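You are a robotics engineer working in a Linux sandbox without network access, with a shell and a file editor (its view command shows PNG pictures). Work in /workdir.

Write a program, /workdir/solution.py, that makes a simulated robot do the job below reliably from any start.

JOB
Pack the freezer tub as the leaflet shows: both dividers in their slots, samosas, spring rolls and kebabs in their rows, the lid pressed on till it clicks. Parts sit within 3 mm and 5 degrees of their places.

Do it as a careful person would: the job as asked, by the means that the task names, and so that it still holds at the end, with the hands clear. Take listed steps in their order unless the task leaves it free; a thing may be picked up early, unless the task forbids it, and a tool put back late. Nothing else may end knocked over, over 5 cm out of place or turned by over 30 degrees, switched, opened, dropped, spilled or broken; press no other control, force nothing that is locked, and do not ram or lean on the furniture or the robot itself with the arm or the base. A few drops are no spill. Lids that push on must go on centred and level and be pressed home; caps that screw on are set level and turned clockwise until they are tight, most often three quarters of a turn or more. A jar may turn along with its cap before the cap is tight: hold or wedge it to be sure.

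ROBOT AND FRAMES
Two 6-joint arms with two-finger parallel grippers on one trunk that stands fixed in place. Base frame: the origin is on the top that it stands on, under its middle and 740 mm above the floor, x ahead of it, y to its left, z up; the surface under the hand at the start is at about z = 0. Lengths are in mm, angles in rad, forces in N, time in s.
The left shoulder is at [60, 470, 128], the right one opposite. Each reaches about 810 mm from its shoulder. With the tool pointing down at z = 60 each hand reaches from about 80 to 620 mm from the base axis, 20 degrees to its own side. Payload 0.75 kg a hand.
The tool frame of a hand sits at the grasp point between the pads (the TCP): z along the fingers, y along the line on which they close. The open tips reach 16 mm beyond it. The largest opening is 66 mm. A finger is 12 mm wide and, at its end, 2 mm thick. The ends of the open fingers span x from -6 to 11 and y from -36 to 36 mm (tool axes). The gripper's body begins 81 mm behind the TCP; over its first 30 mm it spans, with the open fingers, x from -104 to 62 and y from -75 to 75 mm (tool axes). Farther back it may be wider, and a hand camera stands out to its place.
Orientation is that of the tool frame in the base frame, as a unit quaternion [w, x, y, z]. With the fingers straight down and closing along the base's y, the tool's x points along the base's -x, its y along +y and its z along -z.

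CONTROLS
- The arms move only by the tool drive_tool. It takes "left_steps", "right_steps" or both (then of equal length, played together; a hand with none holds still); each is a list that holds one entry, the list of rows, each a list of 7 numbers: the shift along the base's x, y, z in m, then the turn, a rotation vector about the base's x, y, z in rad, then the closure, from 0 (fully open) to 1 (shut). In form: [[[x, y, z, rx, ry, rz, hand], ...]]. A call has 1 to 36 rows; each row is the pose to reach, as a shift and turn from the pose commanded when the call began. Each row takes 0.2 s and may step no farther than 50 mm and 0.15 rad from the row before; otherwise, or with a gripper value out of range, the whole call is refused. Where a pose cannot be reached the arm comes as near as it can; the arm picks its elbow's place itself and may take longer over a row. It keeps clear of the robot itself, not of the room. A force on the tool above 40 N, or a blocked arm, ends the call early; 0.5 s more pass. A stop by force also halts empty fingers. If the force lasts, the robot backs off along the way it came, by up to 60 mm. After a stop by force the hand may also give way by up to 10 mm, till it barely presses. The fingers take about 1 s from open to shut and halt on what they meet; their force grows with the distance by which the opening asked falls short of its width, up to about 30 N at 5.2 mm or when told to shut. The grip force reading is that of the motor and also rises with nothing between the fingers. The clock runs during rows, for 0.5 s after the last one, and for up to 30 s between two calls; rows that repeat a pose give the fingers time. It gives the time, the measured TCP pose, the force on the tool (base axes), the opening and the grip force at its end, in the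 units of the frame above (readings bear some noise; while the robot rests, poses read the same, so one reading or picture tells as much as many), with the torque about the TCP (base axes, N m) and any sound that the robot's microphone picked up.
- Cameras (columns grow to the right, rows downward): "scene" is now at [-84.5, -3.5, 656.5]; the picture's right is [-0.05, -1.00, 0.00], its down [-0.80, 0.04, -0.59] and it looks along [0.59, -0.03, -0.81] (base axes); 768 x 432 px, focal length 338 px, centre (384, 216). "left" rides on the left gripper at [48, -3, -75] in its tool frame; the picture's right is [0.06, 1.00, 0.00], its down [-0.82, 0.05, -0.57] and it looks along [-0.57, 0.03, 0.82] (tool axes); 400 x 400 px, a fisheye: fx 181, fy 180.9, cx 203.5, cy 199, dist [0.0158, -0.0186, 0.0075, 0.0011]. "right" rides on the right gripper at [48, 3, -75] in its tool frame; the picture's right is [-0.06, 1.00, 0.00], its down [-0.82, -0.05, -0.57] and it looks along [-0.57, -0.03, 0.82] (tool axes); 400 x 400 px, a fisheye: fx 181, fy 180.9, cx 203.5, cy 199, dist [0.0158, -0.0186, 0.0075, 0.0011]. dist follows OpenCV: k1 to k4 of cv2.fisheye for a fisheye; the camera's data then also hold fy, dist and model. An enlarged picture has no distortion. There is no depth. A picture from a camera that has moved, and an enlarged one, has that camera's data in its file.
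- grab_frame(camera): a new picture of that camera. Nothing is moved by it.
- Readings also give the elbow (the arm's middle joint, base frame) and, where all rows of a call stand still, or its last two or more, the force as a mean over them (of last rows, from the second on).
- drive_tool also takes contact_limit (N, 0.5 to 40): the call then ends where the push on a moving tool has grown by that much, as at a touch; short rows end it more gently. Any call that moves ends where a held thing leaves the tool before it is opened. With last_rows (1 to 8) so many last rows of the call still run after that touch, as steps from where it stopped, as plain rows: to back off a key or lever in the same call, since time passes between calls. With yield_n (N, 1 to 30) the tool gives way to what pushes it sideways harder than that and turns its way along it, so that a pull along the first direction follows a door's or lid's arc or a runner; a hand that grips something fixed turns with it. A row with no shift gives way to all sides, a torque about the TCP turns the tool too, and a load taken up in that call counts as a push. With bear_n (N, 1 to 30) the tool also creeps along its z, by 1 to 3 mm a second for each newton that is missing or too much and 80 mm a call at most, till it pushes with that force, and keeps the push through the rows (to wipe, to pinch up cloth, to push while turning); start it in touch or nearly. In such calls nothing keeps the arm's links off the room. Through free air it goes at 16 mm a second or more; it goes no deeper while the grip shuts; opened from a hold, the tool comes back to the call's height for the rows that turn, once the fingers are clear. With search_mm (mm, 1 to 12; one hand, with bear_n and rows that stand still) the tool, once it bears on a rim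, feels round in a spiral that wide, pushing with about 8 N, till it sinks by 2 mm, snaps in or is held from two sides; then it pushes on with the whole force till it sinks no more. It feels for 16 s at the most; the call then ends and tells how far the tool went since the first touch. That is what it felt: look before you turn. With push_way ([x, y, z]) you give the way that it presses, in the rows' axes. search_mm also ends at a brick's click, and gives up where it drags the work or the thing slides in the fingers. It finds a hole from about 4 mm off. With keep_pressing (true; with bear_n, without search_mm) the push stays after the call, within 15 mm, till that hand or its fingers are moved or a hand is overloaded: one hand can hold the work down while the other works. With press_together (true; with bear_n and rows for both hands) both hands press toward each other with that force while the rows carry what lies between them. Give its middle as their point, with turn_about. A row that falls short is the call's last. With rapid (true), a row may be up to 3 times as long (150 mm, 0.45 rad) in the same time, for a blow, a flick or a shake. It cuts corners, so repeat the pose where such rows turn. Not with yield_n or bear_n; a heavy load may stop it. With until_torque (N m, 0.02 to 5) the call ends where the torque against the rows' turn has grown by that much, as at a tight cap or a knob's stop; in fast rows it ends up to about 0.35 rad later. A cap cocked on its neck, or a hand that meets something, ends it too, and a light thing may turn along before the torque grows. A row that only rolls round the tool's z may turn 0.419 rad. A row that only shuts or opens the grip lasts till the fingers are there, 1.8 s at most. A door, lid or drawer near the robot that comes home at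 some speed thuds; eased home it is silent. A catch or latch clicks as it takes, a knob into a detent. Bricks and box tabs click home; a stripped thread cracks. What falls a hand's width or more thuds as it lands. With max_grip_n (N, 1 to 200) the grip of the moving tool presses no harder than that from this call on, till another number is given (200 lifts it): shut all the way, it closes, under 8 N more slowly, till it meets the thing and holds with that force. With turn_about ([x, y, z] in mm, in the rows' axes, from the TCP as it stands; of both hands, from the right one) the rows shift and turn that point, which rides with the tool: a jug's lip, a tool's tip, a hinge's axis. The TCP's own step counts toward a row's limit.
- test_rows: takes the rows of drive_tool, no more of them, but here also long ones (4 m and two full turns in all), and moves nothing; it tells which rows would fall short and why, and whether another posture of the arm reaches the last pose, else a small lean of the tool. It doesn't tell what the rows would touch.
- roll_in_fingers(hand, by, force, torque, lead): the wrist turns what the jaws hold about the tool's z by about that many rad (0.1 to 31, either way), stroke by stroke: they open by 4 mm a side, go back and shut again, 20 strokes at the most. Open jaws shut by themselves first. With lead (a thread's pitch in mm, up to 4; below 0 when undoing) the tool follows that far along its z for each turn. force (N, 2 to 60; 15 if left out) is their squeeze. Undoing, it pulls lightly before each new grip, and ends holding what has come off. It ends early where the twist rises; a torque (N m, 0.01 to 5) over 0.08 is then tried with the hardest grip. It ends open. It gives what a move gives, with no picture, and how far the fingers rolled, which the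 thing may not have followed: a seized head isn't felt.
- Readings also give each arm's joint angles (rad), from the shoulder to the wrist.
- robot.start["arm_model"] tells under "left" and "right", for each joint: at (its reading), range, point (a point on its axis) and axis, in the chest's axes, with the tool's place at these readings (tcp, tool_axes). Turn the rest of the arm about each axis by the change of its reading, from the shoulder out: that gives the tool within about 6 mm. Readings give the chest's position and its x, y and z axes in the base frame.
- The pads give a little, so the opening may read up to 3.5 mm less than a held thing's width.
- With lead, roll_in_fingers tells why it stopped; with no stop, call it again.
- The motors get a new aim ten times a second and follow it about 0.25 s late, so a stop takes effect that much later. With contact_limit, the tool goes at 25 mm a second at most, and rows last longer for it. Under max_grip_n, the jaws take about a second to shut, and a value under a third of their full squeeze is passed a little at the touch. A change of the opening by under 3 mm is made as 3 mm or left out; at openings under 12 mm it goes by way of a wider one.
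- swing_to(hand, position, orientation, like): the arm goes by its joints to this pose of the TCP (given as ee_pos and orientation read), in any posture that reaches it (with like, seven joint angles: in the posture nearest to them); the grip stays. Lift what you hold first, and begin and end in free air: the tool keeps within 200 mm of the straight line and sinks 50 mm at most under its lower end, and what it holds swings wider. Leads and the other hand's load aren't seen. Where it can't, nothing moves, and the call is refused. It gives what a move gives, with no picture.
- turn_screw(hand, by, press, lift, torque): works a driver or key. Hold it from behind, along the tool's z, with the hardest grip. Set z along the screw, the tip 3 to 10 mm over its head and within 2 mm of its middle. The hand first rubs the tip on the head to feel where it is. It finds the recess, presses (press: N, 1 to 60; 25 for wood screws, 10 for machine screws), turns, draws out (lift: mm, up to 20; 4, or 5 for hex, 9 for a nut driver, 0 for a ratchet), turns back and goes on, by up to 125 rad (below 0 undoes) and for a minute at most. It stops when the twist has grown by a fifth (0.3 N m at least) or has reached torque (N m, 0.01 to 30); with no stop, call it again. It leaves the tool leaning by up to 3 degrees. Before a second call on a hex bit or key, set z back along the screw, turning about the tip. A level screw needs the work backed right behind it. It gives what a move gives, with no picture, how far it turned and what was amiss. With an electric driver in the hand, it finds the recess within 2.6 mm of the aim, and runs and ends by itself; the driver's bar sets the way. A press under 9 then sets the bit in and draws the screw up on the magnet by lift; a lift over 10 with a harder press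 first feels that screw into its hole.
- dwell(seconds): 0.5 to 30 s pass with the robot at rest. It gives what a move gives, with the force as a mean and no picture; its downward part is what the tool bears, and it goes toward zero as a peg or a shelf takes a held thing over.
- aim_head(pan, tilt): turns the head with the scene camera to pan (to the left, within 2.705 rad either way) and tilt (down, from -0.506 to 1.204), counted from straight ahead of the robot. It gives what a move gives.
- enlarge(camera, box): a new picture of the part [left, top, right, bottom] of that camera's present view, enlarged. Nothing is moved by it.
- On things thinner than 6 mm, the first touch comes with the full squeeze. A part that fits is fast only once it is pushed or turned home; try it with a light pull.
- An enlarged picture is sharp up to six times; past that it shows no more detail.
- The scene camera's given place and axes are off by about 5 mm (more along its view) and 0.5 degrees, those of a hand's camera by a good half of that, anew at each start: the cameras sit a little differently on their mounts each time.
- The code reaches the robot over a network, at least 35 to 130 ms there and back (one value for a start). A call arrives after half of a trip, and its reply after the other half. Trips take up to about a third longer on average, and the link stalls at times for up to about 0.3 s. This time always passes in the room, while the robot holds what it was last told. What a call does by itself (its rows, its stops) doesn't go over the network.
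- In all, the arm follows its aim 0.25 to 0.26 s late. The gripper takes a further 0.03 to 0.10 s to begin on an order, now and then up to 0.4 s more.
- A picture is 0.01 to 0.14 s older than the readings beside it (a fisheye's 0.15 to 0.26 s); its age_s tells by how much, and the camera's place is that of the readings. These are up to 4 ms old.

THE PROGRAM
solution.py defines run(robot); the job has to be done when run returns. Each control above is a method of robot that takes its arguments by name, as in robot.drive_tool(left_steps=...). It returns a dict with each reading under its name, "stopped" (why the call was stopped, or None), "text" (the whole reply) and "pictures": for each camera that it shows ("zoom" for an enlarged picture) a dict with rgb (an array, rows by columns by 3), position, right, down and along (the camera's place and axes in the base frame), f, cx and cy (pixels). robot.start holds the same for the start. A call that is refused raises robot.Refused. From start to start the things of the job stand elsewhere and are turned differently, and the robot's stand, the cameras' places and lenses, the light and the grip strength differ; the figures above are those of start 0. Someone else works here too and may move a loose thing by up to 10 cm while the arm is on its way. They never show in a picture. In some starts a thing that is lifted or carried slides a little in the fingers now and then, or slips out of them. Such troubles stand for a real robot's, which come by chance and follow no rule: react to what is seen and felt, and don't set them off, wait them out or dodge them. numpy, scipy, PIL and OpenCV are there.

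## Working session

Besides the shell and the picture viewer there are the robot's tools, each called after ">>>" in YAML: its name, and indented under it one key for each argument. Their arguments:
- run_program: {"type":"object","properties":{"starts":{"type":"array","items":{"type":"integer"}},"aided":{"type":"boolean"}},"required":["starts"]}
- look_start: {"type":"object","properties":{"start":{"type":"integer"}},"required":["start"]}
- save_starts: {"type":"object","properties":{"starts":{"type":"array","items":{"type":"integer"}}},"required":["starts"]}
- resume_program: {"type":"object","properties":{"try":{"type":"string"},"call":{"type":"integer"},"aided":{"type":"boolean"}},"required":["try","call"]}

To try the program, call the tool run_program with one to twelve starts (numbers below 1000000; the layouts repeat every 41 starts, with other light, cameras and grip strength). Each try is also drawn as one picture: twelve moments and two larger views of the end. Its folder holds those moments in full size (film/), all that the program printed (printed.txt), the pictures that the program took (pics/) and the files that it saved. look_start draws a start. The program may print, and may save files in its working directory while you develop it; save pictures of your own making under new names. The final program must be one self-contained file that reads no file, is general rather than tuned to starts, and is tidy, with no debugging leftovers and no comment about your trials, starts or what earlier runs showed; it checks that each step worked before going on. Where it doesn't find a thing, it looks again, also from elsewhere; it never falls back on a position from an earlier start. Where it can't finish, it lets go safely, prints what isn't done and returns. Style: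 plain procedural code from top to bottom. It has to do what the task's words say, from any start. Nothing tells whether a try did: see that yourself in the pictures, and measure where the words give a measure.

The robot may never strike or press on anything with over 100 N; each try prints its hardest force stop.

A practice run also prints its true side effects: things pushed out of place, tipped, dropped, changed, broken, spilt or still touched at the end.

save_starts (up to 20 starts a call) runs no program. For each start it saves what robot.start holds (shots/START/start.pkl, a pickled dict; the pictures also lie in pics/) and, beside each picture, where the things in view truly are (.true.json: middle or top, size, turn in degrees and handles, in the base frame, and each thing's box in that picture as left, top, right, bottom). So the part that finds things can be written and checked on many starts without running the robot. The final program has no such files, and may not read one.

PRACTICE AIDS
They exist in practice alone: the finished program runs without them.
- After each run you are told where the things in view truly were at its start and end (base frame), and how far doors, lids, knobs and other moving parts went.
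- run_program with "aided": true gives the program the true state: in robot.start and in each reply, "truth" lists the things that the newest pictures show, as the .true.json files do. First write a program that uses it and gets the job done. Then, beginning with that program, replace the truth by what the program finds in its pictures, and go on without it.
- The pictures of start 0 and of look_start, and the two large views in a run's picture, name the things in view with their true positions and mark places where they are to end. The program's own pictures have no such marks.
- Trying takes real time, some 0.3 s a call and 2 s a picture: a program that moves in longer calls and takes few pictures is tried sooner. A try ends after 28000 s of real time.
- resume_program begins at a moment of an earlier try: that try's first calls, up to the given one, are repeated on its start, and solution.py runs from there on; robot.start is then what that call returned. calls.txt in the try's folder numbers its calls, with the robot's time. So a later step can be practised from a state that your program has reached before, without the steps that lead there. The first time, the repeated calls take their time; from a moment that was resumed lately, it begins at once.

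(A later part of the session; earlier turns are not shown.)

```bash
cd /workdir && cat src/d_arm.py src/e_motion.py src/f_setup.py
```

```text
# ---------------------------------------------------------------- what an arm's readings mean
# An arm is a dict. Its "errors" are the offsets of its joints, of the hand on the wrist and of its base.

ERROR_SPREAD = np.array([0.025] * 6 + [4, 4, 4, 0.02, 0.02, 0.02] + [6, 6, 2])


def true_pose(arm, q, errors=None):
    errors = arm["errors"] if errors is None else errors
    return pose(place=errors[12:]) @ forward(arm["name"], q + errors[:6]) @ small_pose(errors[6:12])


def joints_for(arm, T):
    errors = arm["errors"]
    return backward(arm["name"], pose(place=-errors[12:]) @ T @ inv(small_pose(errors[6:12]))) - errors[:6]


def fit_mount(arm, pictures):
    """Where the hand's camera sits, from pictures of the fingers at different openings."""
    spread = np.array([3, 3, 3, 0.004, 0.004, 0.004])
    nominal = MOUNT[arm["name"]]
    pictures = [dict(picture, eye=nominal, blocks=[]) for picture in pictures for side in (1, -1)]
    places = [pose(np.diag([1.0, side, 1.0]), (0, side * picture["opening"] / 2, 0))
              for picture, side in zip(pictures, itertools.cycle((1, -1)))]

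    def outline(M):
        edges = silhouette(finger_points(0, 1, 45), M)
        return [("dark", edges[edges[:, 2] > TIP - 38])]

    x, _ = align([(picture, outline) for picture in pictures], lambda x: [inv(nudged(nominal, x * spread)) @ T for T in places],
                 np.zeros(6), (8, 6, 4, 2, 1, 0.5))
    return nudged(nominal, x * spread)


def aimed(picture, marks):
    """The camera's pose, turned so that the landmarks' outlines lie best on the picture's edges."""
    turns = Rotation.from_rotvec(rad(list(itertools.product(np.arange(-8, 8.1, 1), repeat=3)))).as_matrix()
    score = np.zeros(len(turns))
    for outline, T in marks:
        M = inv(picture["eye"]) @ T
        (name, edges), = outline(M)
        edges = edges[~hidden(picture["eye"][:3, 3], apply(T, edges[:, :3]), picture["blocks"], 4)][::3]
        rays = unit(apply(M, edges[:, :3]))
        out = unit(np.cross(rays, edges[:, 3:] @ M[:3, :3].T))
        soft = cv2.GaussianBlur(cue(picture, name), (0, 0), 1.5)
        inner, outer = (project(picture, (rays + shift * out) @ turns) for shift in (-0.02, 0.02))
        score += ((sample(soft, inner) - sample(soft, outer)).clip(0, 0.8) * in_view(picture, outer)).sum(1)
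    return picture["eye"] @ pose(turns[score.argmax()])


def fit_errors(arm, pictures, marks):
    """The arm's errors, from pictures of landmarks taken at known joint angles, and the share of them found."""
    def eyes(x):
        return [true_pose(arm, picture["q"], x * ERROR_SPREAD) @ arm["mount"] for picture in pictures]

    def misses(x):
        return np.concatenate([x] + [difference(eye, seen) * [0.3, 0.3, 0.3, 100, 100, 100] for eye, seen in zip(eyes(x), sighted)])

    sighted, spread = [], np.array([8, 8, 8, 0.02, 0.02, 0.02])
    for picture in pictures:
        eye = aimed(picture, marks)
        x, _ = align([(picture, outline) for outline, _ in marks],
                     lambda x: [inv(nudged(eye, x * spread)) @ T for _, T in marks], np.zeros(6), (10, 8, 6, 4, 3))
        sighted.append(nudged(eye, x * spread))
    x = least_squares(misses, np.zeros(len(ERROR_SPREAD)), loss="soft_l1", max_nfev=30).x
    x, share = align([(picture, outline) for picture in pictures for outline, _ in marks],
                     lambda x: [inv(eye) @ T for eye in eyes(x) for _, T in marks], x, (6, 4, 3, 2, 1.5))
    return x * ERROR_SPREAD, share


# ---------------------------------------------------------------- moving an arm
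# The joints are soft and stick: one moves only while its command leads it by a certain angle.
# So each row carries that lead, and what is still missing after a move is learnt as a "trim".

FULL_OPENING = 66.0


def take_reading(arm, reply):
    name = arm["name"]
    w, x, y, z = reply[name + "_orientation"]
    read = pose(Rotation.from_quat([x, y, z, w]).as_matrix(), reply[name + "_ee_pos"])
    q = np.array(reply[name + "_joint angles"])[[0, 1, 3, 4, 5, 6]] * joint_signs(name)
    arm["q"] = q + np.linalg.lstsq(jacobian(name, q), difference(read, forward(name, q)), rcond=1e-5)[0]
    arm["tool"] = true_pose(arm, arm["q"])
    arm["opening"] = reply[name + "_gripper_width"]
    arm["force"] = np.array(reply[name + "_force"])


def joint_signs(name):
    return np.array([-SIDE[name], 1, 1, -SIDE[name], 1, -SIDE[name]])


def lead(q, ways):
    """How far the command must lie from joints that are to move these ways (1 or -1), or to rest (0)."""
    reach = (UPPER_ARM @ about_y(q[1])[0] + FOREARM * np.sin(q[1] + q[2])) / 500
    sag = np.array([0, -2.5 - 15 * reach, -8, 0, 0, 0])
    friction = np.array([2.4, 6 + 6 * reach, 7, 2, 2.8, 1.5])
    return (sag + ways * friction) / 1000


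def swing(robot, arm, T):
    """Go to a pose in free air, in the usual posture; the command is known exactly after it."""
    q = joints_for(arm, T)
    command = forward(arm["name"], q + lead(q, 0))
    x, y, z, w = Rotation.from_matrix(command[:3, :3]).as_quat()
    like = np.insert(q * joint_signs(arm["name"]), 2, 0)
    reply = robot.swing_to(hand=arm["name"], position=command[:3, 3].tolist(), orientation=[w, x, y, z], like=like.tolist())
    take_reading(arm, reply)
    arm["command"], arm["stopped"] = command, reply["stopped"]


def send(robot, arm, commands, **options):
    """Play commanded poses as rows, in as many calls as it takes. False if the robot stopped or fell short."""
    rows = []
    for command in commands:
        last = rows[-1] if rows else arm["command"]
        step = difference(command, last)
        parts = int(max(norm(step[:3]) / 45, norm(step[3:]) / 0.14)) + 1
        rows += [nudged(last, step * (part + 1) / parts) for part in range(parts)]
    for first in range(0, len(rows), 20):
        batch = rows[first:first + 20]
        steps = [[*(difference(command, arm["command"]) * [1e-3, 1e-3, 1e-3, 1, 1, 1]).tolist(), float(arm["closure"])]
                 for command in batch]
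        reply = robot.drive_tool(**{arm["name"] + "_steps": [steps]}, **options)
        take_reading(arm, reply)
        arm["command"], arm["reply"] = batch[-1], reply
        arm["heard"] += reply.get("heard") or ""
        if reply["stopped"]:
            arm["command"], arm["stopped"] = forward(arm["name"], arm["q"]), reply["stopped"]
        if reply["stopped"] or "out of reach" in reply["text"]:
            note("   SHORT", [v for k, v in reply.items() if "reach" in k])  #D
            return False
    return True


def follow(robot, arm, path, **options):
    """Lead the joints through a list of angles and rest on the last. An arm that was stopped stays so till that is cleared."""
    if arm["stopped"] or not np.isfinite(path).all():
        return False
    last, joints, aims = arm["q"], np.arange(6), []
    for q in path:
        ways = np.sign(q - last).astype(int) * (np.abs(q - last) > 3e-4)
        aims.append(q + lead(q, ways) + arm["trim"][ways, joints])
        last = q
    jog = np.array([0, 0.004, 0, 0, 0, 0]) * (ways[1] == 0)
    aims += [aims[-1] + jog, aims[-1] - jog, last + lead(last, 0)]
    done = send(robot, arm, [forward(arm["name"], aim) for aim in aims], **options)
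    if done and np.abs(last - arm["q"]).max() < 0.015:
        arm["trim"][ways, joints] += 0.5 * (last - arm["q"]).clip(-0.005, 0.005) * (ways != 0)
        arm["trim"] = arm["trim"].clip(-0.008, 0.008)
    return done


def straight(arm, T, step=12.0, start=None):
    """Joint angles along the straight line to T; the last steps are short."""
    start = arm["tool"] if start is None else start
    way = difference(T, start)
    count = int(max(norm(way[:3]) / step, norm(way[3:]) / 0.08)) + 1
    shares = np.r_[np.arange(1, count), count - 0.4, count] / count
    return [joints_for(arm, nudged(start, way * share)) for share in shares]


def within_reach(arm, T, span=575):
    """T, drawn toward the shoulder as far as the arm's length demands."""
    wrist = T[:3, 3] - T[:3, 2] * HAND - SHOULDER[arm["name"]] - arm["errors"][12:]
    allowed = np.sqrt(span ** 2 - wrist[2] ** 2) / norm(wrist[:2])
    return nudged(T, np.r_[wrist[:2] * min(0, allowed - 1), 0, 0, 0, 0])


def across(arm, start, end):
    """Joint angles along the straight line between two poses; the tool turns the way that its joints allow."""
    first, last = joints_for(arm, start), joints_for(arm, end)
    if not np.isfinite(last - first).all():
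        return [last - first]
    count = int(max(np.abs(last - first) / [0.08, 0.08, 0.1, 0.12, 0.12, 0.12])) + 2
    path = []
    for share in np.arange(1, count + 1) / count:
        T = true_pose(arm, first + share * (last - first))
        path.append(joints_for(arm, within_reach(arm, pose(T[:3, :3], (start + share * (end - start))[:3, 3]), 592)))
    return path


def travel(robot, arm, T, height=110):
    start, end = (within_reach(arm, raised(P, max(0, height - P[2, 3])), 592) for P in (arm["tool"], T))
    path = straight(arm, start, 25) + across(arm, start, end)
    return follow(robot, arm, path + (straight(arm, T, 20, end) if end[2, 3] > T[2, 3] else []))


def settle(robot, arm, T, close=0.5, level=1.0, tries=5):
    """Bring the tool to T: to within close (mm) sideways and level in height. The wrist makes the finest moves."""
    for _ in range(tries):
        miss = difference(T, arm["tool"])
        if norm(miss[:2]) < close and abs(miss[2]) < level and abs(miss[5]) < 0.005 and norm(miss[3:5]) < 0.015:
            return True
        slopes = jacobian(arm["name"], arm["q"] + arm["errors"][:6])
        step = np.r_[0, 0, 0, np.linalg.solve(slopes[[0, 1, 5], 3:], miss[[0, 1, 5]])]
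        left = miss - slopes @ step
        if abs(left[2]) > level or norm(left[3:5]) > 0.012:
            step = joints_for(arm, T) - arm["q"]
        if not follow(robot, arm, [arm["q"] + step * (np.abs(step) > 8e-4)]):
            break
    return norm(difference(T, arm["tool"])[:3]) < 2 * max(close, level)


def wriggle(robot, arm, tool, top, bottom, radius, turns):
    """Sink from one height above a pose to another, while the wrist leads the tool round in circles and twists it."""
    path = []
    for share in np.arange(1, 8 * turns + 1) / (8 * turns):
        q, angle = joints_for(arm, raised(tool, top + share * (bottom - top))), 2 * np.pi * turns * share
        circle = radius * min(1, turns * share) * np.array([np.cos(angle), np.sin(angle), 0.004 * np.sin(0.6 * angle)])
        path.append(q + np.r_[0, 0, 0, np.linalg.solve(jacobian(arm["name"], q)[[0, 1, 5], 3:], circle)])
    return follow(robot, arm, path + [joints_for(arm, raised(tool, bottom))])


def holding(arm):
    asked = FULL_OPENING * (1 - arm["closure"])
    return arm["opening"] > (asked + 4 if asked else 0.8)


def set_opening(robot, arm, opening, force=200, rows=1):
    arm["closure"], arm["stopped"] = 1 - opening / FULL_OPENING, None
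    send(robot, arm, [arm["command"]] * rows, max_grip_n=force)


# ---------------------------------------------------------------- taking pictures

def hand_picture(robot, arm, box=None):
    reply = robot.enlarge(camera=arm["name"], box=box) if box else robot.grab_frame(camera=arm["name"])
    return dict(next(iter(reply["pictures"].values())), eye=arm["tool"] @ arm["mount"], cast=arm["cast"], range=110,
                q=arm["q"], opening=arm["opening"], blocks=moved_blocks(arm["tool"], hand_blocks(arm["opening"])))


def box_around(picture, points, least=0):
    """The part of a camera's view that shows these points."""
    pixels = pixels_of(picture, points)
    middle, half = (pixels.max(0) + pixels.min(0)) / 2, np.maximum(np.ptp(pixels, axis=0), least) / 2
    size = np.array(picture["rgb"].shape[1::-1])
    return [int(value) for value in np.r_[(middle - half).clip(0, size - 30), (middle + half).clip(30, size)]]


def close_up(robot, arm, points):
    return hand_picture(robot, arm, box_around(dict(arm["lens"], eye=arm["tool"] @ arm["mount"]), points))


def scene_picture(robot, scene, points):
    zoom = robot.enlarge(camera="scene", box=box_around(scene, points))["pictures"]["zoom"]
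    return dict(zoom, eye=scene["eye"], cast=scene["cast"], range=750, blocks=[])


# ---------------------------------------------------------------- calibration

def rest_pose(arm):
    return pose(pointing_down(), (300, SIDE[arm["name"]] * 560, 200))


def new_arm(robot, name):
    arm = {"name": name, "errors": np.zeros(len(ERROR_SPREAD)), "mount": MOUNT[name], "cast": WOOD, "closure": 0.0,
           "trim": np.zeros((3, 6)), "heard": ""}
    swing(robot, arm, rest_pose(arm))
    arm["lens"] = hand_picture(robot, arm)
    arm["cast"] = colour_cast(hand_picture(robot, arm, [80, 40, 320, 280])["rgb"])
    return arm


def tub_picture(robot, scene, tub):
    return scene_picture(robot, scene, apply(tub, box_points((-135, 135), (-160, 160), (0, 50))))


def table_pictures(robot, scene):
    return [scene_picture(robot, scene, box_points((10, 660), y, (0,))) for y in ((-170, 520), (-660, 130))]


def fit_tub(picture, tub, outline=rim_outline):
    return locate([picture], outline, tub, np.array([5, 5, 1e-3, 1e-5, 1e-5, 0.03]), (5, 4, 3, 2, 1.5))


def search_tub(picture):
    """The tub anywhere in a picture. Its ribs and the leaflet look like its rim, so many fits are compared."""
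    guess, = candidates(picture, "bright", TUB, MAT_TOP, rad(np.arange(-45, 46, 3)), 1)
    guess, _ = locate([picture], tub_outline, guess, np.array([10, 10, 1e-3, 1e-5, 1e-5, 0.06]), (14, 10, 6, 4))
    fits = [fit_tub(picture, guess @ flat_pose(x, 0, 0), lambda M: rim_outline(M) + tub_outline(M)) for x in range(-56, 33, 4)]
    return max(fits, key=lambda fit: fit[1])[0]


def level_scene(scene, things, views):
    """Correct the scene camera's height and tilt by level things of known size; a view ends with its thing's number."""
    def corrected(x):
        return (nudged(scene["eye"], np.r_[0, 0, 8 * x[0], 0.01 * x[1:3], 0]),
                [nudged(T, np.r_[15 * step[:2], 0, 0, 0, 0.03 * step[2]]) for T, step in zip(things, x[3:].reshape(-1, 3))])

    def placed(x):
        eye, poses = corrected(x)
        return [inv(eye) @ poses[number] for _, _, number in views]

    x, _ = align([view[:2] for view in views], placed, np.zeros(3 + 3 * len(things)), (8, 6, 6, 4, 3, 2, 1.5))
    scene["eye"], poses = corrected(x)
    return poses


def look_at_table(robot, pan, tilt, lift):
    """Aim and calibrate the scene camera, from a guess at its height's error. Returns the world without its parts, or None."""
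    robot.aim_head(pan=pan, tilt=tilt)
    scene = robot.grab_frame(camera="scene")["pictures"]["scene"]
    axes = Rotation.from_matrix(np.c_[scene["right"], scene["down"], scene["along"]]).as_matrix()
    scene = dict(scene, eye=pose(axes, scene["position"] + UP * lift), cast=WOOD, range=750, blocks=[])
    halves = table_pictures(robot, scene)
    scene["cast"] = colour_cast(np.vstack([picture["rgb"] for picture in halves]))
    mat, = candidates(scene, "mat", MAT, 0, rad(np.arange(-6, 7, 1)), 1)
    mat, _ = locate([scene], mat_outline, mat, np.array([10, 10, 1e-3, 1e-5, 1e-5, 0.03]), (14, 10, 6))
    views = [(dict(picture, cast=scene["cast"]), mat_outline, 0) for picture in halves]
    mat, = level_scene(scene, [mat], views)
    world = {"scene": scene, "tub": search_tub(scene), "parts": [], "failures": []}
    picture, share = find_tub(robot, world)
    world["mat"], world["tub"] = level_scene(scene, [mat, world["tub"]], views + [(picture, rim_outline, 1)])
    world["leaflet"] = find_leaflet(scene, world["mat"])
    return world if share > 0.8 else None


def calibration_poses(arm, mat, tub):
    side = SIDE[arm["name"]]
    around_tub = [(-40, 0, 170, 0, 0, 0), (-60, 40, 120, 0, 0, 0), (-20, 70, 130, -60, 0, 0), (-50, -10, 130, 50, 0, 0),
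                  (0, 30, 120, 0, -15, 10), (-30, 70, 120, -100, 0, 0)]
    around_mat = [(60, 330, 120, 40, 0, 0), (-130, 260, 120, 110, 0, 0), (-200, 60, 120, -40, 0, 0)]
    return [within_reach(arm, pose(pointing_down(rad(side * yaw), rad([side * roll, pitch])), (T[0, 3] + x, T[1, 3] + side * y, z)))
            for T, views in ((tub, around_tub), (mat, around_mat)) for x, y, z, yaw, roll, pitch in views]


def calibration_pictures(robot, arm, mat, tub):
    pictures = []
    for T in calibration_poses(arm, mat, tub):
        travel(robot, arm, T)
        if not pictures:
            fingers = []
            for opening in (26, FULL_OPENING):
                set_opening(robot, arm, opening, rows=3)
                fingers.append(hand_picture(robot, arm, [110, 110, 290, 290]))
            arm["mount"] = fit_mount(arm, fingers)
        pictures.append(hand_picture(robot, arm))
    travel(robot, arm, rest_pose(arm))
    return pictures


def calibrate(robot, world, arm):
    """Find an arm's errors; it is done again if the tub was moved meanwhile. Says whether it worked."""
    for _ in range(3):
        tub = world["tub"]
        pictures = calibration_pictures(robot, arm, world["mat"], tub)
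        find_tub(robot, world)
        arm["errors"], share = fit_errors(arm, pictures, [(tub_outline, world["tub"]), (mat_outline, world["mat"])])
        take_reading(arm, arm["reply"])
        note(arm["name"], "calibrated", share, "tub moved", difference(world["tub"], tub)[:2], np.degrees(arm["errors"][:6]))  #D
        if share > 0.7 and norm((world["tub"] - tub)[:3, 3]) < 1.5:
            break
    return share > 0.6
```

```bash
cd /workdir && cat src/g_world.py src/h_plan.py
```

```text
# ---------------------------------------------------------------- what lies on the table
# The world is a dict with the poses of the mat, the tub, the rack and the leaflet, and the list of parts.
# A part is a dict with its kind, its pose T and the share of its outline that was seen; a "known" part
# has been measured better than the scene camera can.

SURE = 0.7


def solids(world, without=None):
    """Everything but the food, as boxes."""
    boxes = TABLE_AND_ROBOT + moved_blocks(world["mat"], MAT_SLABS) + moved_blocks(world["leaflet"], LEAFLET)
    boxes += moved_blocks(world["tub"], TUB_WALLS + TUB_RAILS + TUB_BOTTOM) + (moved_blocks(world["rack"], RACK) if "rack" in world else [])
    for part in world["parts"]:
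        if part is not without:
            boxes += moved_blocks(part["T"], SOLIDS.get(part["kind"], []))
    return np.array(boxes)


def near(boxes, point, distance):
    return boxes[(boxes @ np.r_[point, 1]).max(1) < distance]


def ground(boxes, spots):
    """The height of the highest upright box at each spot."""
    boxes = boxes[boxes[:, 5, 2] > 0.98]
    values = np.c_[spots, np.zeros(len(spots)), np.ones(len(spots))] @ boxes.transpose(0, 2, 1)
    return np.where(values[..., [0, 1, 3, 4]].max(2) < 0, -values[..., 5], 0).max(0)


def at_rest(world, kind, T):
    """How a food lies at T's spot and yaw: it leans on whatever is under its side, as low as it can."""
    level = flat_pose(*T[:2, 3], 0, yaw_of(T))
    grid = np.indices((91, 91)).reshape(2, -1).T - 45
    boxes = solids(world)
    boxes = near(boxes[boxes[:, 5, 3] > -100], np.r_[T[:2, 3], 10], 65)
    heights = ground(boxes, grid + T[:2, 3]).reshape(91, 91)
    under = apply(pose(level[:3, :3]), SURFACES[kind][SURFACES[kind][:, 2] < 3])
    best = np.zeros(2)
    for step in (0.2, 0.05, 0.015):
        tilts = best + step * np.array(list(itertools.product(range(-4, 5), repeat=2)))
        points = under @ spin(np.c_[tilts, np.zeros(len(tilts))]).transpose(0, 2, 1)
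        cells = (points[..., :2].round().astype(int) + 45).clip(0, 90)
        lifts = (heights[cells[..., 0], cells[..., 1]] - points[..., 2]).max(1)
        choice = (lifts + 1.5 * norm(tilts, axis=1)).argmin()
        best = tilts[choice]
        if not best.any() and lifts[choice] < heights[45, 45] - under[:, 2].min() + 0.5:
            break
    return nudged(level, np.r_[0, 0, lifts[choice], best, 0])


def with_walls(world, picture, without=None):
    """The picture, with the tub's walls and the dividers among the things that hide others."""
    walls = moved_blocks(world["tub"], TUB_WALLS + TUB_RAILS)
    for part in world["parts"]:
        if part["kind"] == "divider" and part is not without:
            walls += moved_blocks(part["T"], SOLIDS["divider"])
    return dict(picture, blocks=picture["blocks"] + walls)


def framed(picture, kind, T):
    """How much of a part lies within the picture."""
    return in_view(picture, pixels_of(picture, apply(T, SHAPES[kind]))).mean()


def measure(world, picture, kind, T, error, without=None):
    """The part that lies within about error (mm) of T. From afar, a food with a dark underside seems to lie higher."""
    cue(picture, MATERIAL[kind])
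    picture, afar = with_walls(world, picture, without), picture["range"] > 200
    lift = 1.1 * (afar and kind in ("spring roll", "kebab"))
    resting = kind in FOODS and not (without and without.get("known"))
    for spread, reaches in ((error, [error, 0.7 * error, 0.5 * error]), (3, [4, 3, 2]), (1.5, [2, 1.5])):
        if resting:
            T = raised(at_rest(world, kind, T), lift)
            tilt, yaw = 0.01 + 0.3 * tilt_of(T), 1e-4 if kind == "kebab" else spread / 30
        elif kind in FOODS:
            tilt, yaw = 0.03, 0.05
        else:
            tilt, yaw = 0.002 if afar else 0.004 + 0.04 * min(1, tilt_of(T)), spread / 120
        height = 250 / picture["range"] + 50 * tilt if kind in FOODS or not afar else 0.01
        T, share = locate([picture], outline_of(kind), T, np.array([spread, spread, height, tilt, tilt, yaw]), reaches)
        if share < 0.15:
            break
    return {"kind": kind, "T": raised(T, -lift), "share": share * (framed(picture, kind, T) ** 2 if afar else 1)}


def offset(kind, T, place):
    """How far a pose is from a place: in mm, where an angle counts as the same share of the tolerance."""
    turn = 0 if kind == "kebab" else wrap(yaw_of(T) - yaw_of(place), 2 * np.pi / SYMMETRY[kind])
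    return max(norm((T - place)[:2, 3]), abs(T[2, 3] - place[2, 3]) / 1.5, np.degrees(max(abs(turn), tilt_of(T) / 2)) * 3 / 5)


def footprint(part):
    return apply(part["T"], SURFACES[part["kind"]][::3])[:, :2]


def trusted(part):
    return part.get("known") or part["share"] > SURE


def apart(part, other):
    """Whether the middle of one part lies clear of another, so that they are not one and the same."""
    return (PLANES[other["kind"]] @ inv(other["T"]) @ part["T"][:, 3]).max() > (4 if part.get("known") or other.get("known") else 7)


def distinct(parts):
    """The best seen parts, no two at one spot and no more of a kind than the leaflet lists."""
    kept = []
    for part in sorted(parts, key=lambda part: (not part.get("known"), -part["share"])):
        rivals = [other for other in kept if (other["kind"] in FOODS and part["kind"] in FOODS) or other["kind"] == part["kind"]]
        if part["share"] > 0.5 and lacking(kept, part["kind"]) and all(apart(part, other) for other in rivals):
            kept.append(part)
    return kept


def lacking(parts, kind):
    return [listed for listed, _ in PLACES].count(kind) - [part["kind"] for part in parts].count(kind)


def search(world, picture, kind):
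    """The parts of a kind that a picture shows anywhere."""
    height, step, count = {"lid": (MAT_TOP, 2, 1), "divider": (38, 3, 4)}.get(kind, (20, 15, 7))
    yaws = rad(np.arange(0, 360 / SYMMETRY[kind], step))
    guesses = candidates(picture, MATERIAL[kind], SHAPES[kind], height, yaws, count, hollow=kind == "lid")
    return [measure(world, picture, kind, T, 8) for T in guesses]


def fit_fallen(pictures, kind, T):
    """A part in any pose near T, from those pictures that show it from near enough; it takes two of them."""
    pictures = [picture for picture in pictures if norm((picture["eye"] - T)[:3, 3]) < 2.2 * picture["f"] and framed(picture, kind, T) > 0.2]
    if len(pictures) < 2:
        return {"kind": kind, "T": T, "share": 0}
    for spread, reaches in ((15, (16, 12, 9, 7)), (5, (6, 4, 3, 2))):
        T, share = locate(pictures, outline_of(kind), T, np.repeat([spread, spread / (30 if kind in FOODS else 50)], 3), reaches)
    return {"kind": kind, "T": right_way_up(T), "share": share * (-6 < apply(T, SHAPES[kind])[:, 2].min() < 75)}


def without_parts(picture, parts, material):
    """The picture, with the cue blanked where these parts lie."""
    image = cue(picture, material).copy()
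    for part in parts:
        cv2.fillConvexPoly(image, cv2.convexHull(pixels_of(picture, apply(part["T"], SHAPES[part["kind"]])).astype(np.int32)), 0)
    return picture | {material: image}


def fallen_guesses(pictures, kind):
    """Poses from which to fit a part that may lie any way up: for a food many turns at a few spots, else the other way round."""
    if kind in FOODS:
        return [pose(turn, spot) for spot in blobs(pictures, MATERIAL[kind], 3) for turn in Rotation.random(30, 1).as_matrix()]
    rolls = [pose(spin([rad(roll), 0, 0])) for roll in ((0, 45, 90, 135) if kind == "divider" else (0,))]
    return [T @ roll for picture, roll, height in itertools.product(pictures, rolls, (15, 35, 55)) if picture["range"] > 500
            for T in candidates(picture, "teal", apply(roll, SHAPES[kind]), height, rad(np.arange(0, 180, 3)), 3, kind == "lid")]


def search_fallen(world, pictures, part):
    """The best fit for a part that has fallen, other than the parts that are accounted for."""
    material = MATERIAL[part["kind"]]
    others = [other for other in world["parts"] if other is not part and MATERIAL[other["kind"]] == material and trusted(other)]
    guesses = fallen_guesses([without_parts(picture, others, material) for picture in pictures], part["kind"])
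    fits = [fit_fallen(pictures, part["kind"], T) for T in guesses]
    fits = [fit for fit in fits if all(norm((fit["T"] - other["T"])[:3, 3]) > (12 if part["kind"] in FOODS else 6) for other in others)]
    return max(fits, key=lambda fit: fit["share"], default={"T": np.eye(4), "share": 0})


def find_leaflet(picture, mat):
    """The leaflet's foot is a whitish band behind the mat."""
    y, z = np.meshgrid(np.arange(-500, 500, 2.0), np.arange(15, 60, 3.0))
    frame = mat @ pose(about_y(LEAFLET_LEAN), (LEAFLET_FOOT, 0, 0))
    white = sample(cue(picture, "mat"), pixels_of(picture, apply(frame, np.dstack([0 * y, y, z])))).mean(0)
    rise, width = np.convolve(white, [1] * 8 + [-1] * 8, "same"), int(LEAFLET_WIDTH / 2)
    return frame @ flat_pose(0, y[0, (rise[8:-8 - width] - rise[8 + width:-8]).argmax() + 8] + LEAFLET_WIDTH / 2, 0)


def in_tub(world, part):
    return (np.abs(apply(inv(world["tub"]), part["T"][:3, 3])[:2]) < [TUB_X, TUB_Y]).all()


def find_tub(robot, world):
    """Look at the tub with the scene camera, and search for it if it has been moved. Returns the picture and the share seen."""
    before = world["tub"]
    picture = tub_picture(robot, world["scene"], before)
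    tub, share = fit_tub(picture, before)
    if share < 0.8:
        guess = search_tub(scene_picture(robot, world["scene"], apply(before, box_points((-230, 230), (-280, 280), (0,)))))
        again = tub_picture(robot, world["scene"], guess)
        picture, tub, share = max((picture, tub, share), (again, *fit_tub(again, guess)), key=lambda sight: sight[2])
    note("  tubshare", share) if share < 0.9 else 0  #D
    if share > 0.6:
        for part in world["parts"]:
            if in_tub(world, part):
                part["T"] = tub @ inv(before) @ part["T"]
        world["tub"] = tub
    return picture, share


def identify(world, pictures):
    """Find the parts again where they were; search for those that are not there."""
    parts, world["parts"] = world["parts"], []
    for kinds in (("divider",), ("lid",), FOODS):
        found = [part for part in parts if part["kind"] in kinds and part.get("known")]
        for part in [part for part in parts if part["kind"] in kinds and not part.get("known")]:
            picture = max(pictures, key=lambda picture: (framed(picture, part["kind"], part["T"]), picture["f"]))
            found = distinct(found + [part | measure(world, picture, part["kind"], part["T"], 4)])
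        for kind, picture in itertools.product(kinds, pictures):
            if lacking(list(filter(trusted, found)), kind):
                found = distinct(found + search(world, picture, kind))
        world["parts"] += found


def survey(robot, world):
    pictures = [find_tub(robot, world)[0]] + table_pictures(robot, world["scene"])
    identify(world, pictures)
    dividers = [part["T"] for part in world["parts"] if part["kind"] == "divider"]
    if "rack" not in world and len(dividers) == 2 and 25 < norm((dividers[0] - dividers[1])[:3, 3]) < 55:
        world["rack"] = flat_pose(*np.mean(dividers, 0)[:2, 3], 0, yaw_of(dividers[0]))
    return pictures


# ---------------------------------------------------------------- choosing a grasp
# A grasp is a dict: the tool's pose in the part's frame, the width between the pads and a cost.
# A move is a dict: an arm, a part, a grasp, the part's pose at both ends and the height it is let go from.

def grasps_of(kind):
    leans = lambda *angles: sorted({sign * angle for angle in angles for sign in (1, -1)})
    if kind == "divider":
        return [{"tool": pose(R, np.array([0, 0, 4]) - R @ [TIP_MIDDLE, 0, TIP]), "width": 3.0, "cost": 0.3 * abs(lean)}
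                for lean in leans(0, 8) for R in [pointing_down(0, (0, rad(lean)))]]
    if kind == "lid":
        return [{"tool": pose(R, np.array([0, 0, 16]) - R @ [TIP_MIDDLE, 0, TIP]), "width": 16.0, "cost": 0.06 * abs(lean)}
                for lean in leans(0, 8, 16, 24) for R in [about_z(np.pi / 2) @ pointing_down(0, (0, rad(lean)))]]
    grasps = []
    for yaw, sideways, forward in itertools.product((90, -90) if kind == "samosa" else (0,), leans(0, 4, 8, 14, 20), leans(0, 8, 16, 24, 32)):
        R = about_z(rad(yaw)) @ pointing_down(0, rad([sideways, forward]))
        points = SURFACES[kind] @ R
        points = points[np.abs(points[:, 0]) < 5]
        touches = np.array([points[side * points[:, 1] > (side * points[:, 1]).max() - 0.3].mean(0) for side in (1, -1)])
        for bite, risk in ((4, 0), (2.5, 1), (1, 3), (-1, 8)):
            tips = np.array([0, touches[:, 1].mean(), touches[:, 2].max() + bite])
            grasps.append({"tool": pose(R, R @ (tips - [TIP_MIDDLE, 0, TIP])), "width": np.ptp(points[:, 1]),
                           "cost": risk + 0.2 * abs(sideways) + 0.06 * abs(forward)})
    return grasps


GRASPS = {kind: sorted(grasps_of(kind), key=lambda grasp: grasp["cost"]) for kind in SHAPES}
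END_GRASP = pose(np.array([[0, 0, -1], [0, 1, 0], [1, 0, 0]]), (90 + TIP, 0, -TIP_MIDDLE))
EDGE_GRASPS = [{"tool": pose(R, np.array([along, 0.5, 0]) - R @ [TIP_MIDDLE, 0, TIP]), "width": 36.0, "edges": True,
                "cost": 0.05 * abs(along) + 0.1 * abs(forward) + 0.2 * abs(sideways)}
               for along, yaw, sideways, forward in itertools.product((0, -25, 25, -50, 50), (0, 180), (0, -15, 15), (0, -12, 12, -24, 24))
               for R in [spin([-np.pi / 2, 0, 0]) @ about_z(rad(yaw)) @ pointing_down(0, rad([sideways, forward]))]]
PICK_PLAY, TIGHT_PLAY, RELEASE_PLAY = 9.0, 6.0, 3.5
MEETING_POINT = (300, 0, 170)


def surroundings(world, T, without):
    """The boxes and points that a hand at T has to clear. Thin walls count as thick on their far side."""
    boxes = near(solids(world, without), T[:3, 3], 170)
    boxes[..., 3] -= 25 * (np.roll(boxes @ T[:, 3], 3, axis=1) > 0)
    cloud = np.vstack([[0, 0, -1000]] + [apply(part["T"], SURFACES[part["kind"]]) for part in world["parts"] if part is not without])
    return boxes, cloud[(norm(cloud - T[:3, 3], axis=1) < 85) | (cloud[:, 2] < -500)]


def clearance(around, tool, opening):
    boxes, cloud = around
    finger = FINGER_EDGES + [0, opening / 2, 0]
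    hand = apply(tool, np.vstack([finger, finger * [1, -1, 1], BODY]))
    cloud = apply(inv(tool), cloud)
    cloud[:, 1] = np.abs(cloud[:, 1]) - opening / 2
    return min((boxes[..., :3] @ hand.T + boxes[..., 3:]).max(1).min(), (FINGER[:, :3] @ cloud.T + FINGER[:, 3:]).max(0).min())


def strain(arm, tool):
    """What it costs an arm to work at this pose and to rise from it; infinite where it cannot."""
    q = joints_for(arm, raised(tool, 45))
    if not ((q > JOINT_LOW + 0.15).all() and (q < JOINT_HIGH - 0.15).all() and q[2] > 0.53 and q[4] > 0.4 and tool[2, 2] < -0.45):
        return np.inf
    rail = apply(raised(forward(arm["name"], q), -45), RAIL)
    to_shoulder = norm((rail - SHOULDER[arm["name"]])[:, :2], axis=1).min()
    return 3 * max(0, 0.85 - q[2]) + 0.5 * max(0, abs(q[5]) - 1.7) + 0.6 * tilt_of(tool) + 0.6 * max(0, 114 - to_shoulder)


def best_stance(arm, around, kind, T, grasp, play, drops, limit):
    """Of a part's equivalent poses at T and the heights above them, the cheapest for this grasp."""
    best = (limit, None, None)
    for turn in range(SYMMETRY[kind]):
        turned = T @ flat_pose(0, 0, 0, turn * 2 * np.pi / SYMMETRY[kind])
        effort = strain(arm, turned @ grasp["tool"])
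        for drop in drops:
            cost = effort + 0.6 * (drop - drops[0])
            if cost >= best[0]:
                break
            gap = clearance(around, raised(turned @ grasp["tool"], drop), min(FULL_OPENING, grasp["width"] + play))
            cost += 2.5 * max(0, 2 - gap) + 10 * max(0, -1 - gap)
            if cost < best[0]:
                best = (cost, turned, drop)
    return best


def setbacks(world, arm, part, grasp):
    """What it costs to try again at a spot where a move has failed: the more, the more alike the moves are."""
    return sum(0.5 + (failed["arm"] is arm) * (0.5 + 2 * np.array_equal(failed["grasp"]["tool"], grasp["tool"]))
               for failed in world["failures"] if norm((failed["start"] - part["T"])[:3, 3]) < 12)


def plan_move(world, arms, part, goal, limit=25):
    """The cheapest way for one of the arms to take a part to the goal, or None."""
    kind, best = part["kind"], None
    play = TIGHT_PLAY if in_tub(world, part) else PICK_PLAY
    at_start, at_goal = surroundings(world, part["T"], part), surroundings(world, goal, part)
    drops = (1, 2.5, 4, 6, 8) if kind in FOODS else (0,)
    arms = [arm for arm in arms if all(norm(T[:2, 3] - SHOULDER[arm["name"]][:2]) < 700 for T in (part["T"], goal))]
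    for grasp, arm in itertools.product(GRASPS[kind], arms):
        cost = grasp["cost"] + setbacks(world, arm, part, grasp)
        taking, start, _ = best_stance(arm, at_start, kind, part["T"], grasp, play, (0,), limit - cost)
        if start is not None:
            leaving, end, drop = best_stance(arm, at_goal, kind, goal, grasp, RELEASE_PLAY, drops, limit - cost - taking)
            if end is not None:
                limit = cost + taking + leaving
                best = {"arm": arm, "part": part, "grasp": grasp, "start": start, "goal": end, "drop": drop,
                        "opening": min(FULL_OPENING, max(14, grasp["width"] + play)), "cost": limit}
    return best


def meeting(arm, held):
    """How an arm holds out a divider that it has by the edges, one end raised toward the other arm: both poses."""
    along, normal = np.sqrt(0.5) * np.array([[0, -SIDE[arm["name"]], 1], [0, -SIDE[arm["name"]], -1]])
    T = pose(np.c_[along, normal, np.cross(along, normal)], MEETING_POINT)
    tools = [T @ np.diag([x, y, x * y, 1]) @ inv(held) for x in (1, -1) for y in (1, -1)]
    return T, min(tools, key=lambda tool: strain(arm, tool) - 5 * tool[:3, 2] @ along)


def plan_pickup(world, arms, part, goal):
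    """The cheapest way to take up a fallen divider by its edges, with an arm that can then bring it to the goal; or None."""
    around, best, limit = surroundings(world, part["T"], part), None, 40
    for arm, helper in (arms, arms[::-1]):
        onward = plan_move(world, [arm], dict(part, T=raised(goal, 50)), goal)
        for grasp in EDGE_GRASPS if onward else []:
            cost = onward["cost"] + grasp["cost"] + setbacks(world, arm, part, grasp) + strain(arm, meeting(arm, inv(grasp["tool"]))[1])
            taking, start, _ = best_stance(arm, around, "divider", part["T"], grasp, PICK_PLAY, (0,), limit - cost)
            if start is not None:
                limit = cost + taking
                best = {"arm": arm, "helper": helper, "part": part, "grasp": grasp, "start": start, "goal": goal,
                        "opening": grasp["width"] + PICK_PLAY, "cost": limit}
    return best


def plan_slide(world, arms, part, goal, way):
    """How to slide a samosa to the goal with both fingertips, or None: ahead (way 1) by its base, or back (-1) by its sides."""
    turn = yaw_of(goal) - yaw_of(part["T"])
    start, opening = part["T"] @ flat_pose(0, 0, 0, turn - wrap(turn, 2 * np.pi / 3)), 20.0 if way > 0 else 36.0
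    around, moves, base = surroundings(world, start, part), [], SHAPES["samosa"][:, 0].min()
    for arm, sideways, forward in itertools.product(arms, (-8, -4, 0, 4, 8), (0, 8, 16, 24, 30)):
        R = pointing_down(0, rad([sideways, -forward]))
        fingers = np.vstack([(FINGER_EDGES + [0, opening / 2, -TIP]) * [1, side, 1] for side in (1, -1)]) @ R.T
        height = -3 - fingers[:, 2].min()
        tips = fingers[fingers[:, 2] + height < 3]
        edge = base if way > 0 else -2 * base - np.sqrt(3) * np.abs(tips[:, 1])
        tool = backed(pose(R, (way * np.min(way * (edge - tips[:, 0])), 0, height)), TIP)
        ahead, aside = apply(inv(goal), start[:3, 3])[:2]
        gap = min(clearance(around, T @ tool, opening) for T in (goal @ flat_pose(ahead - 5 * way, aside, 0), goal))
        cost = strain(arm, goal @ tool) + 0.5 * abs(sideways) + 0.05 * forward + 2.5 * max(0, 2 - gap) + 2 * setbacks(world, arm, part, {"tool": tool})
        moves.append({"arm": arm, "part": part, "grasp": {"tool": tool}, "start": start, "goal": goal, "opening": opening, "way": way, "cost": cost})
    return min([move for move in moves if move["cost"] < 18], key=lambda move: move["cost"], default=None)


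def free_spots(world, part, yaw):
    """Level places for a food near the robot, where both arms reach; the handiest first."""
    others = cKDTree(np.vstack([[0, 1000]] + [footprint(other) for other in world["parts"] if other is not part]))
    boxes = solids(world)
    for x, y in sorted(itertools.product(range(105, 270, 15), range(-140, 141, 20)), key=lambda spot: 0.4 * abs(spot[0] - 130) + abs(spot[1])):
        under = apply(flat_pose(x, y, 0, yaw), 1.2 * SURFACES[part["kind"]][::4])[:, :2]
        heights = ground(boxes, under)
        if np.ptp(heights) < 0.5 and heights.max() < 21 and others.query(under)[0].min() > 12:
            yield flat_pose(x, y, heights.max() - SHAPES[part["kind"]][:, 2].min(), yaw)


def plan_relay(world, arms, part, goal):
    """A move to a free spot from which the food is easy to take to the goal; its cost counts both moves."""
    best = None
    for spot in itertools.islice(free_spots(world, part, yaw_of(goal)), 0, 30, 3):
        resting = dict(part, T=spot)
        second = plan_move(dict(world, parts=[resting if other is part else other for other in world["parts"]]), arms, resting, goal)
        first = second and plan_move(world, arms, part, spot)
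        if first and (not best or first["cost"] + second["cost"] < best["cost"]):
            best = dict(first, cost=first["cost"] + second["cost"], onward=second["cost"], drop=first["drop"] + 1, aside=True)
            if best["cost"] < 12:
                break
    return best
```

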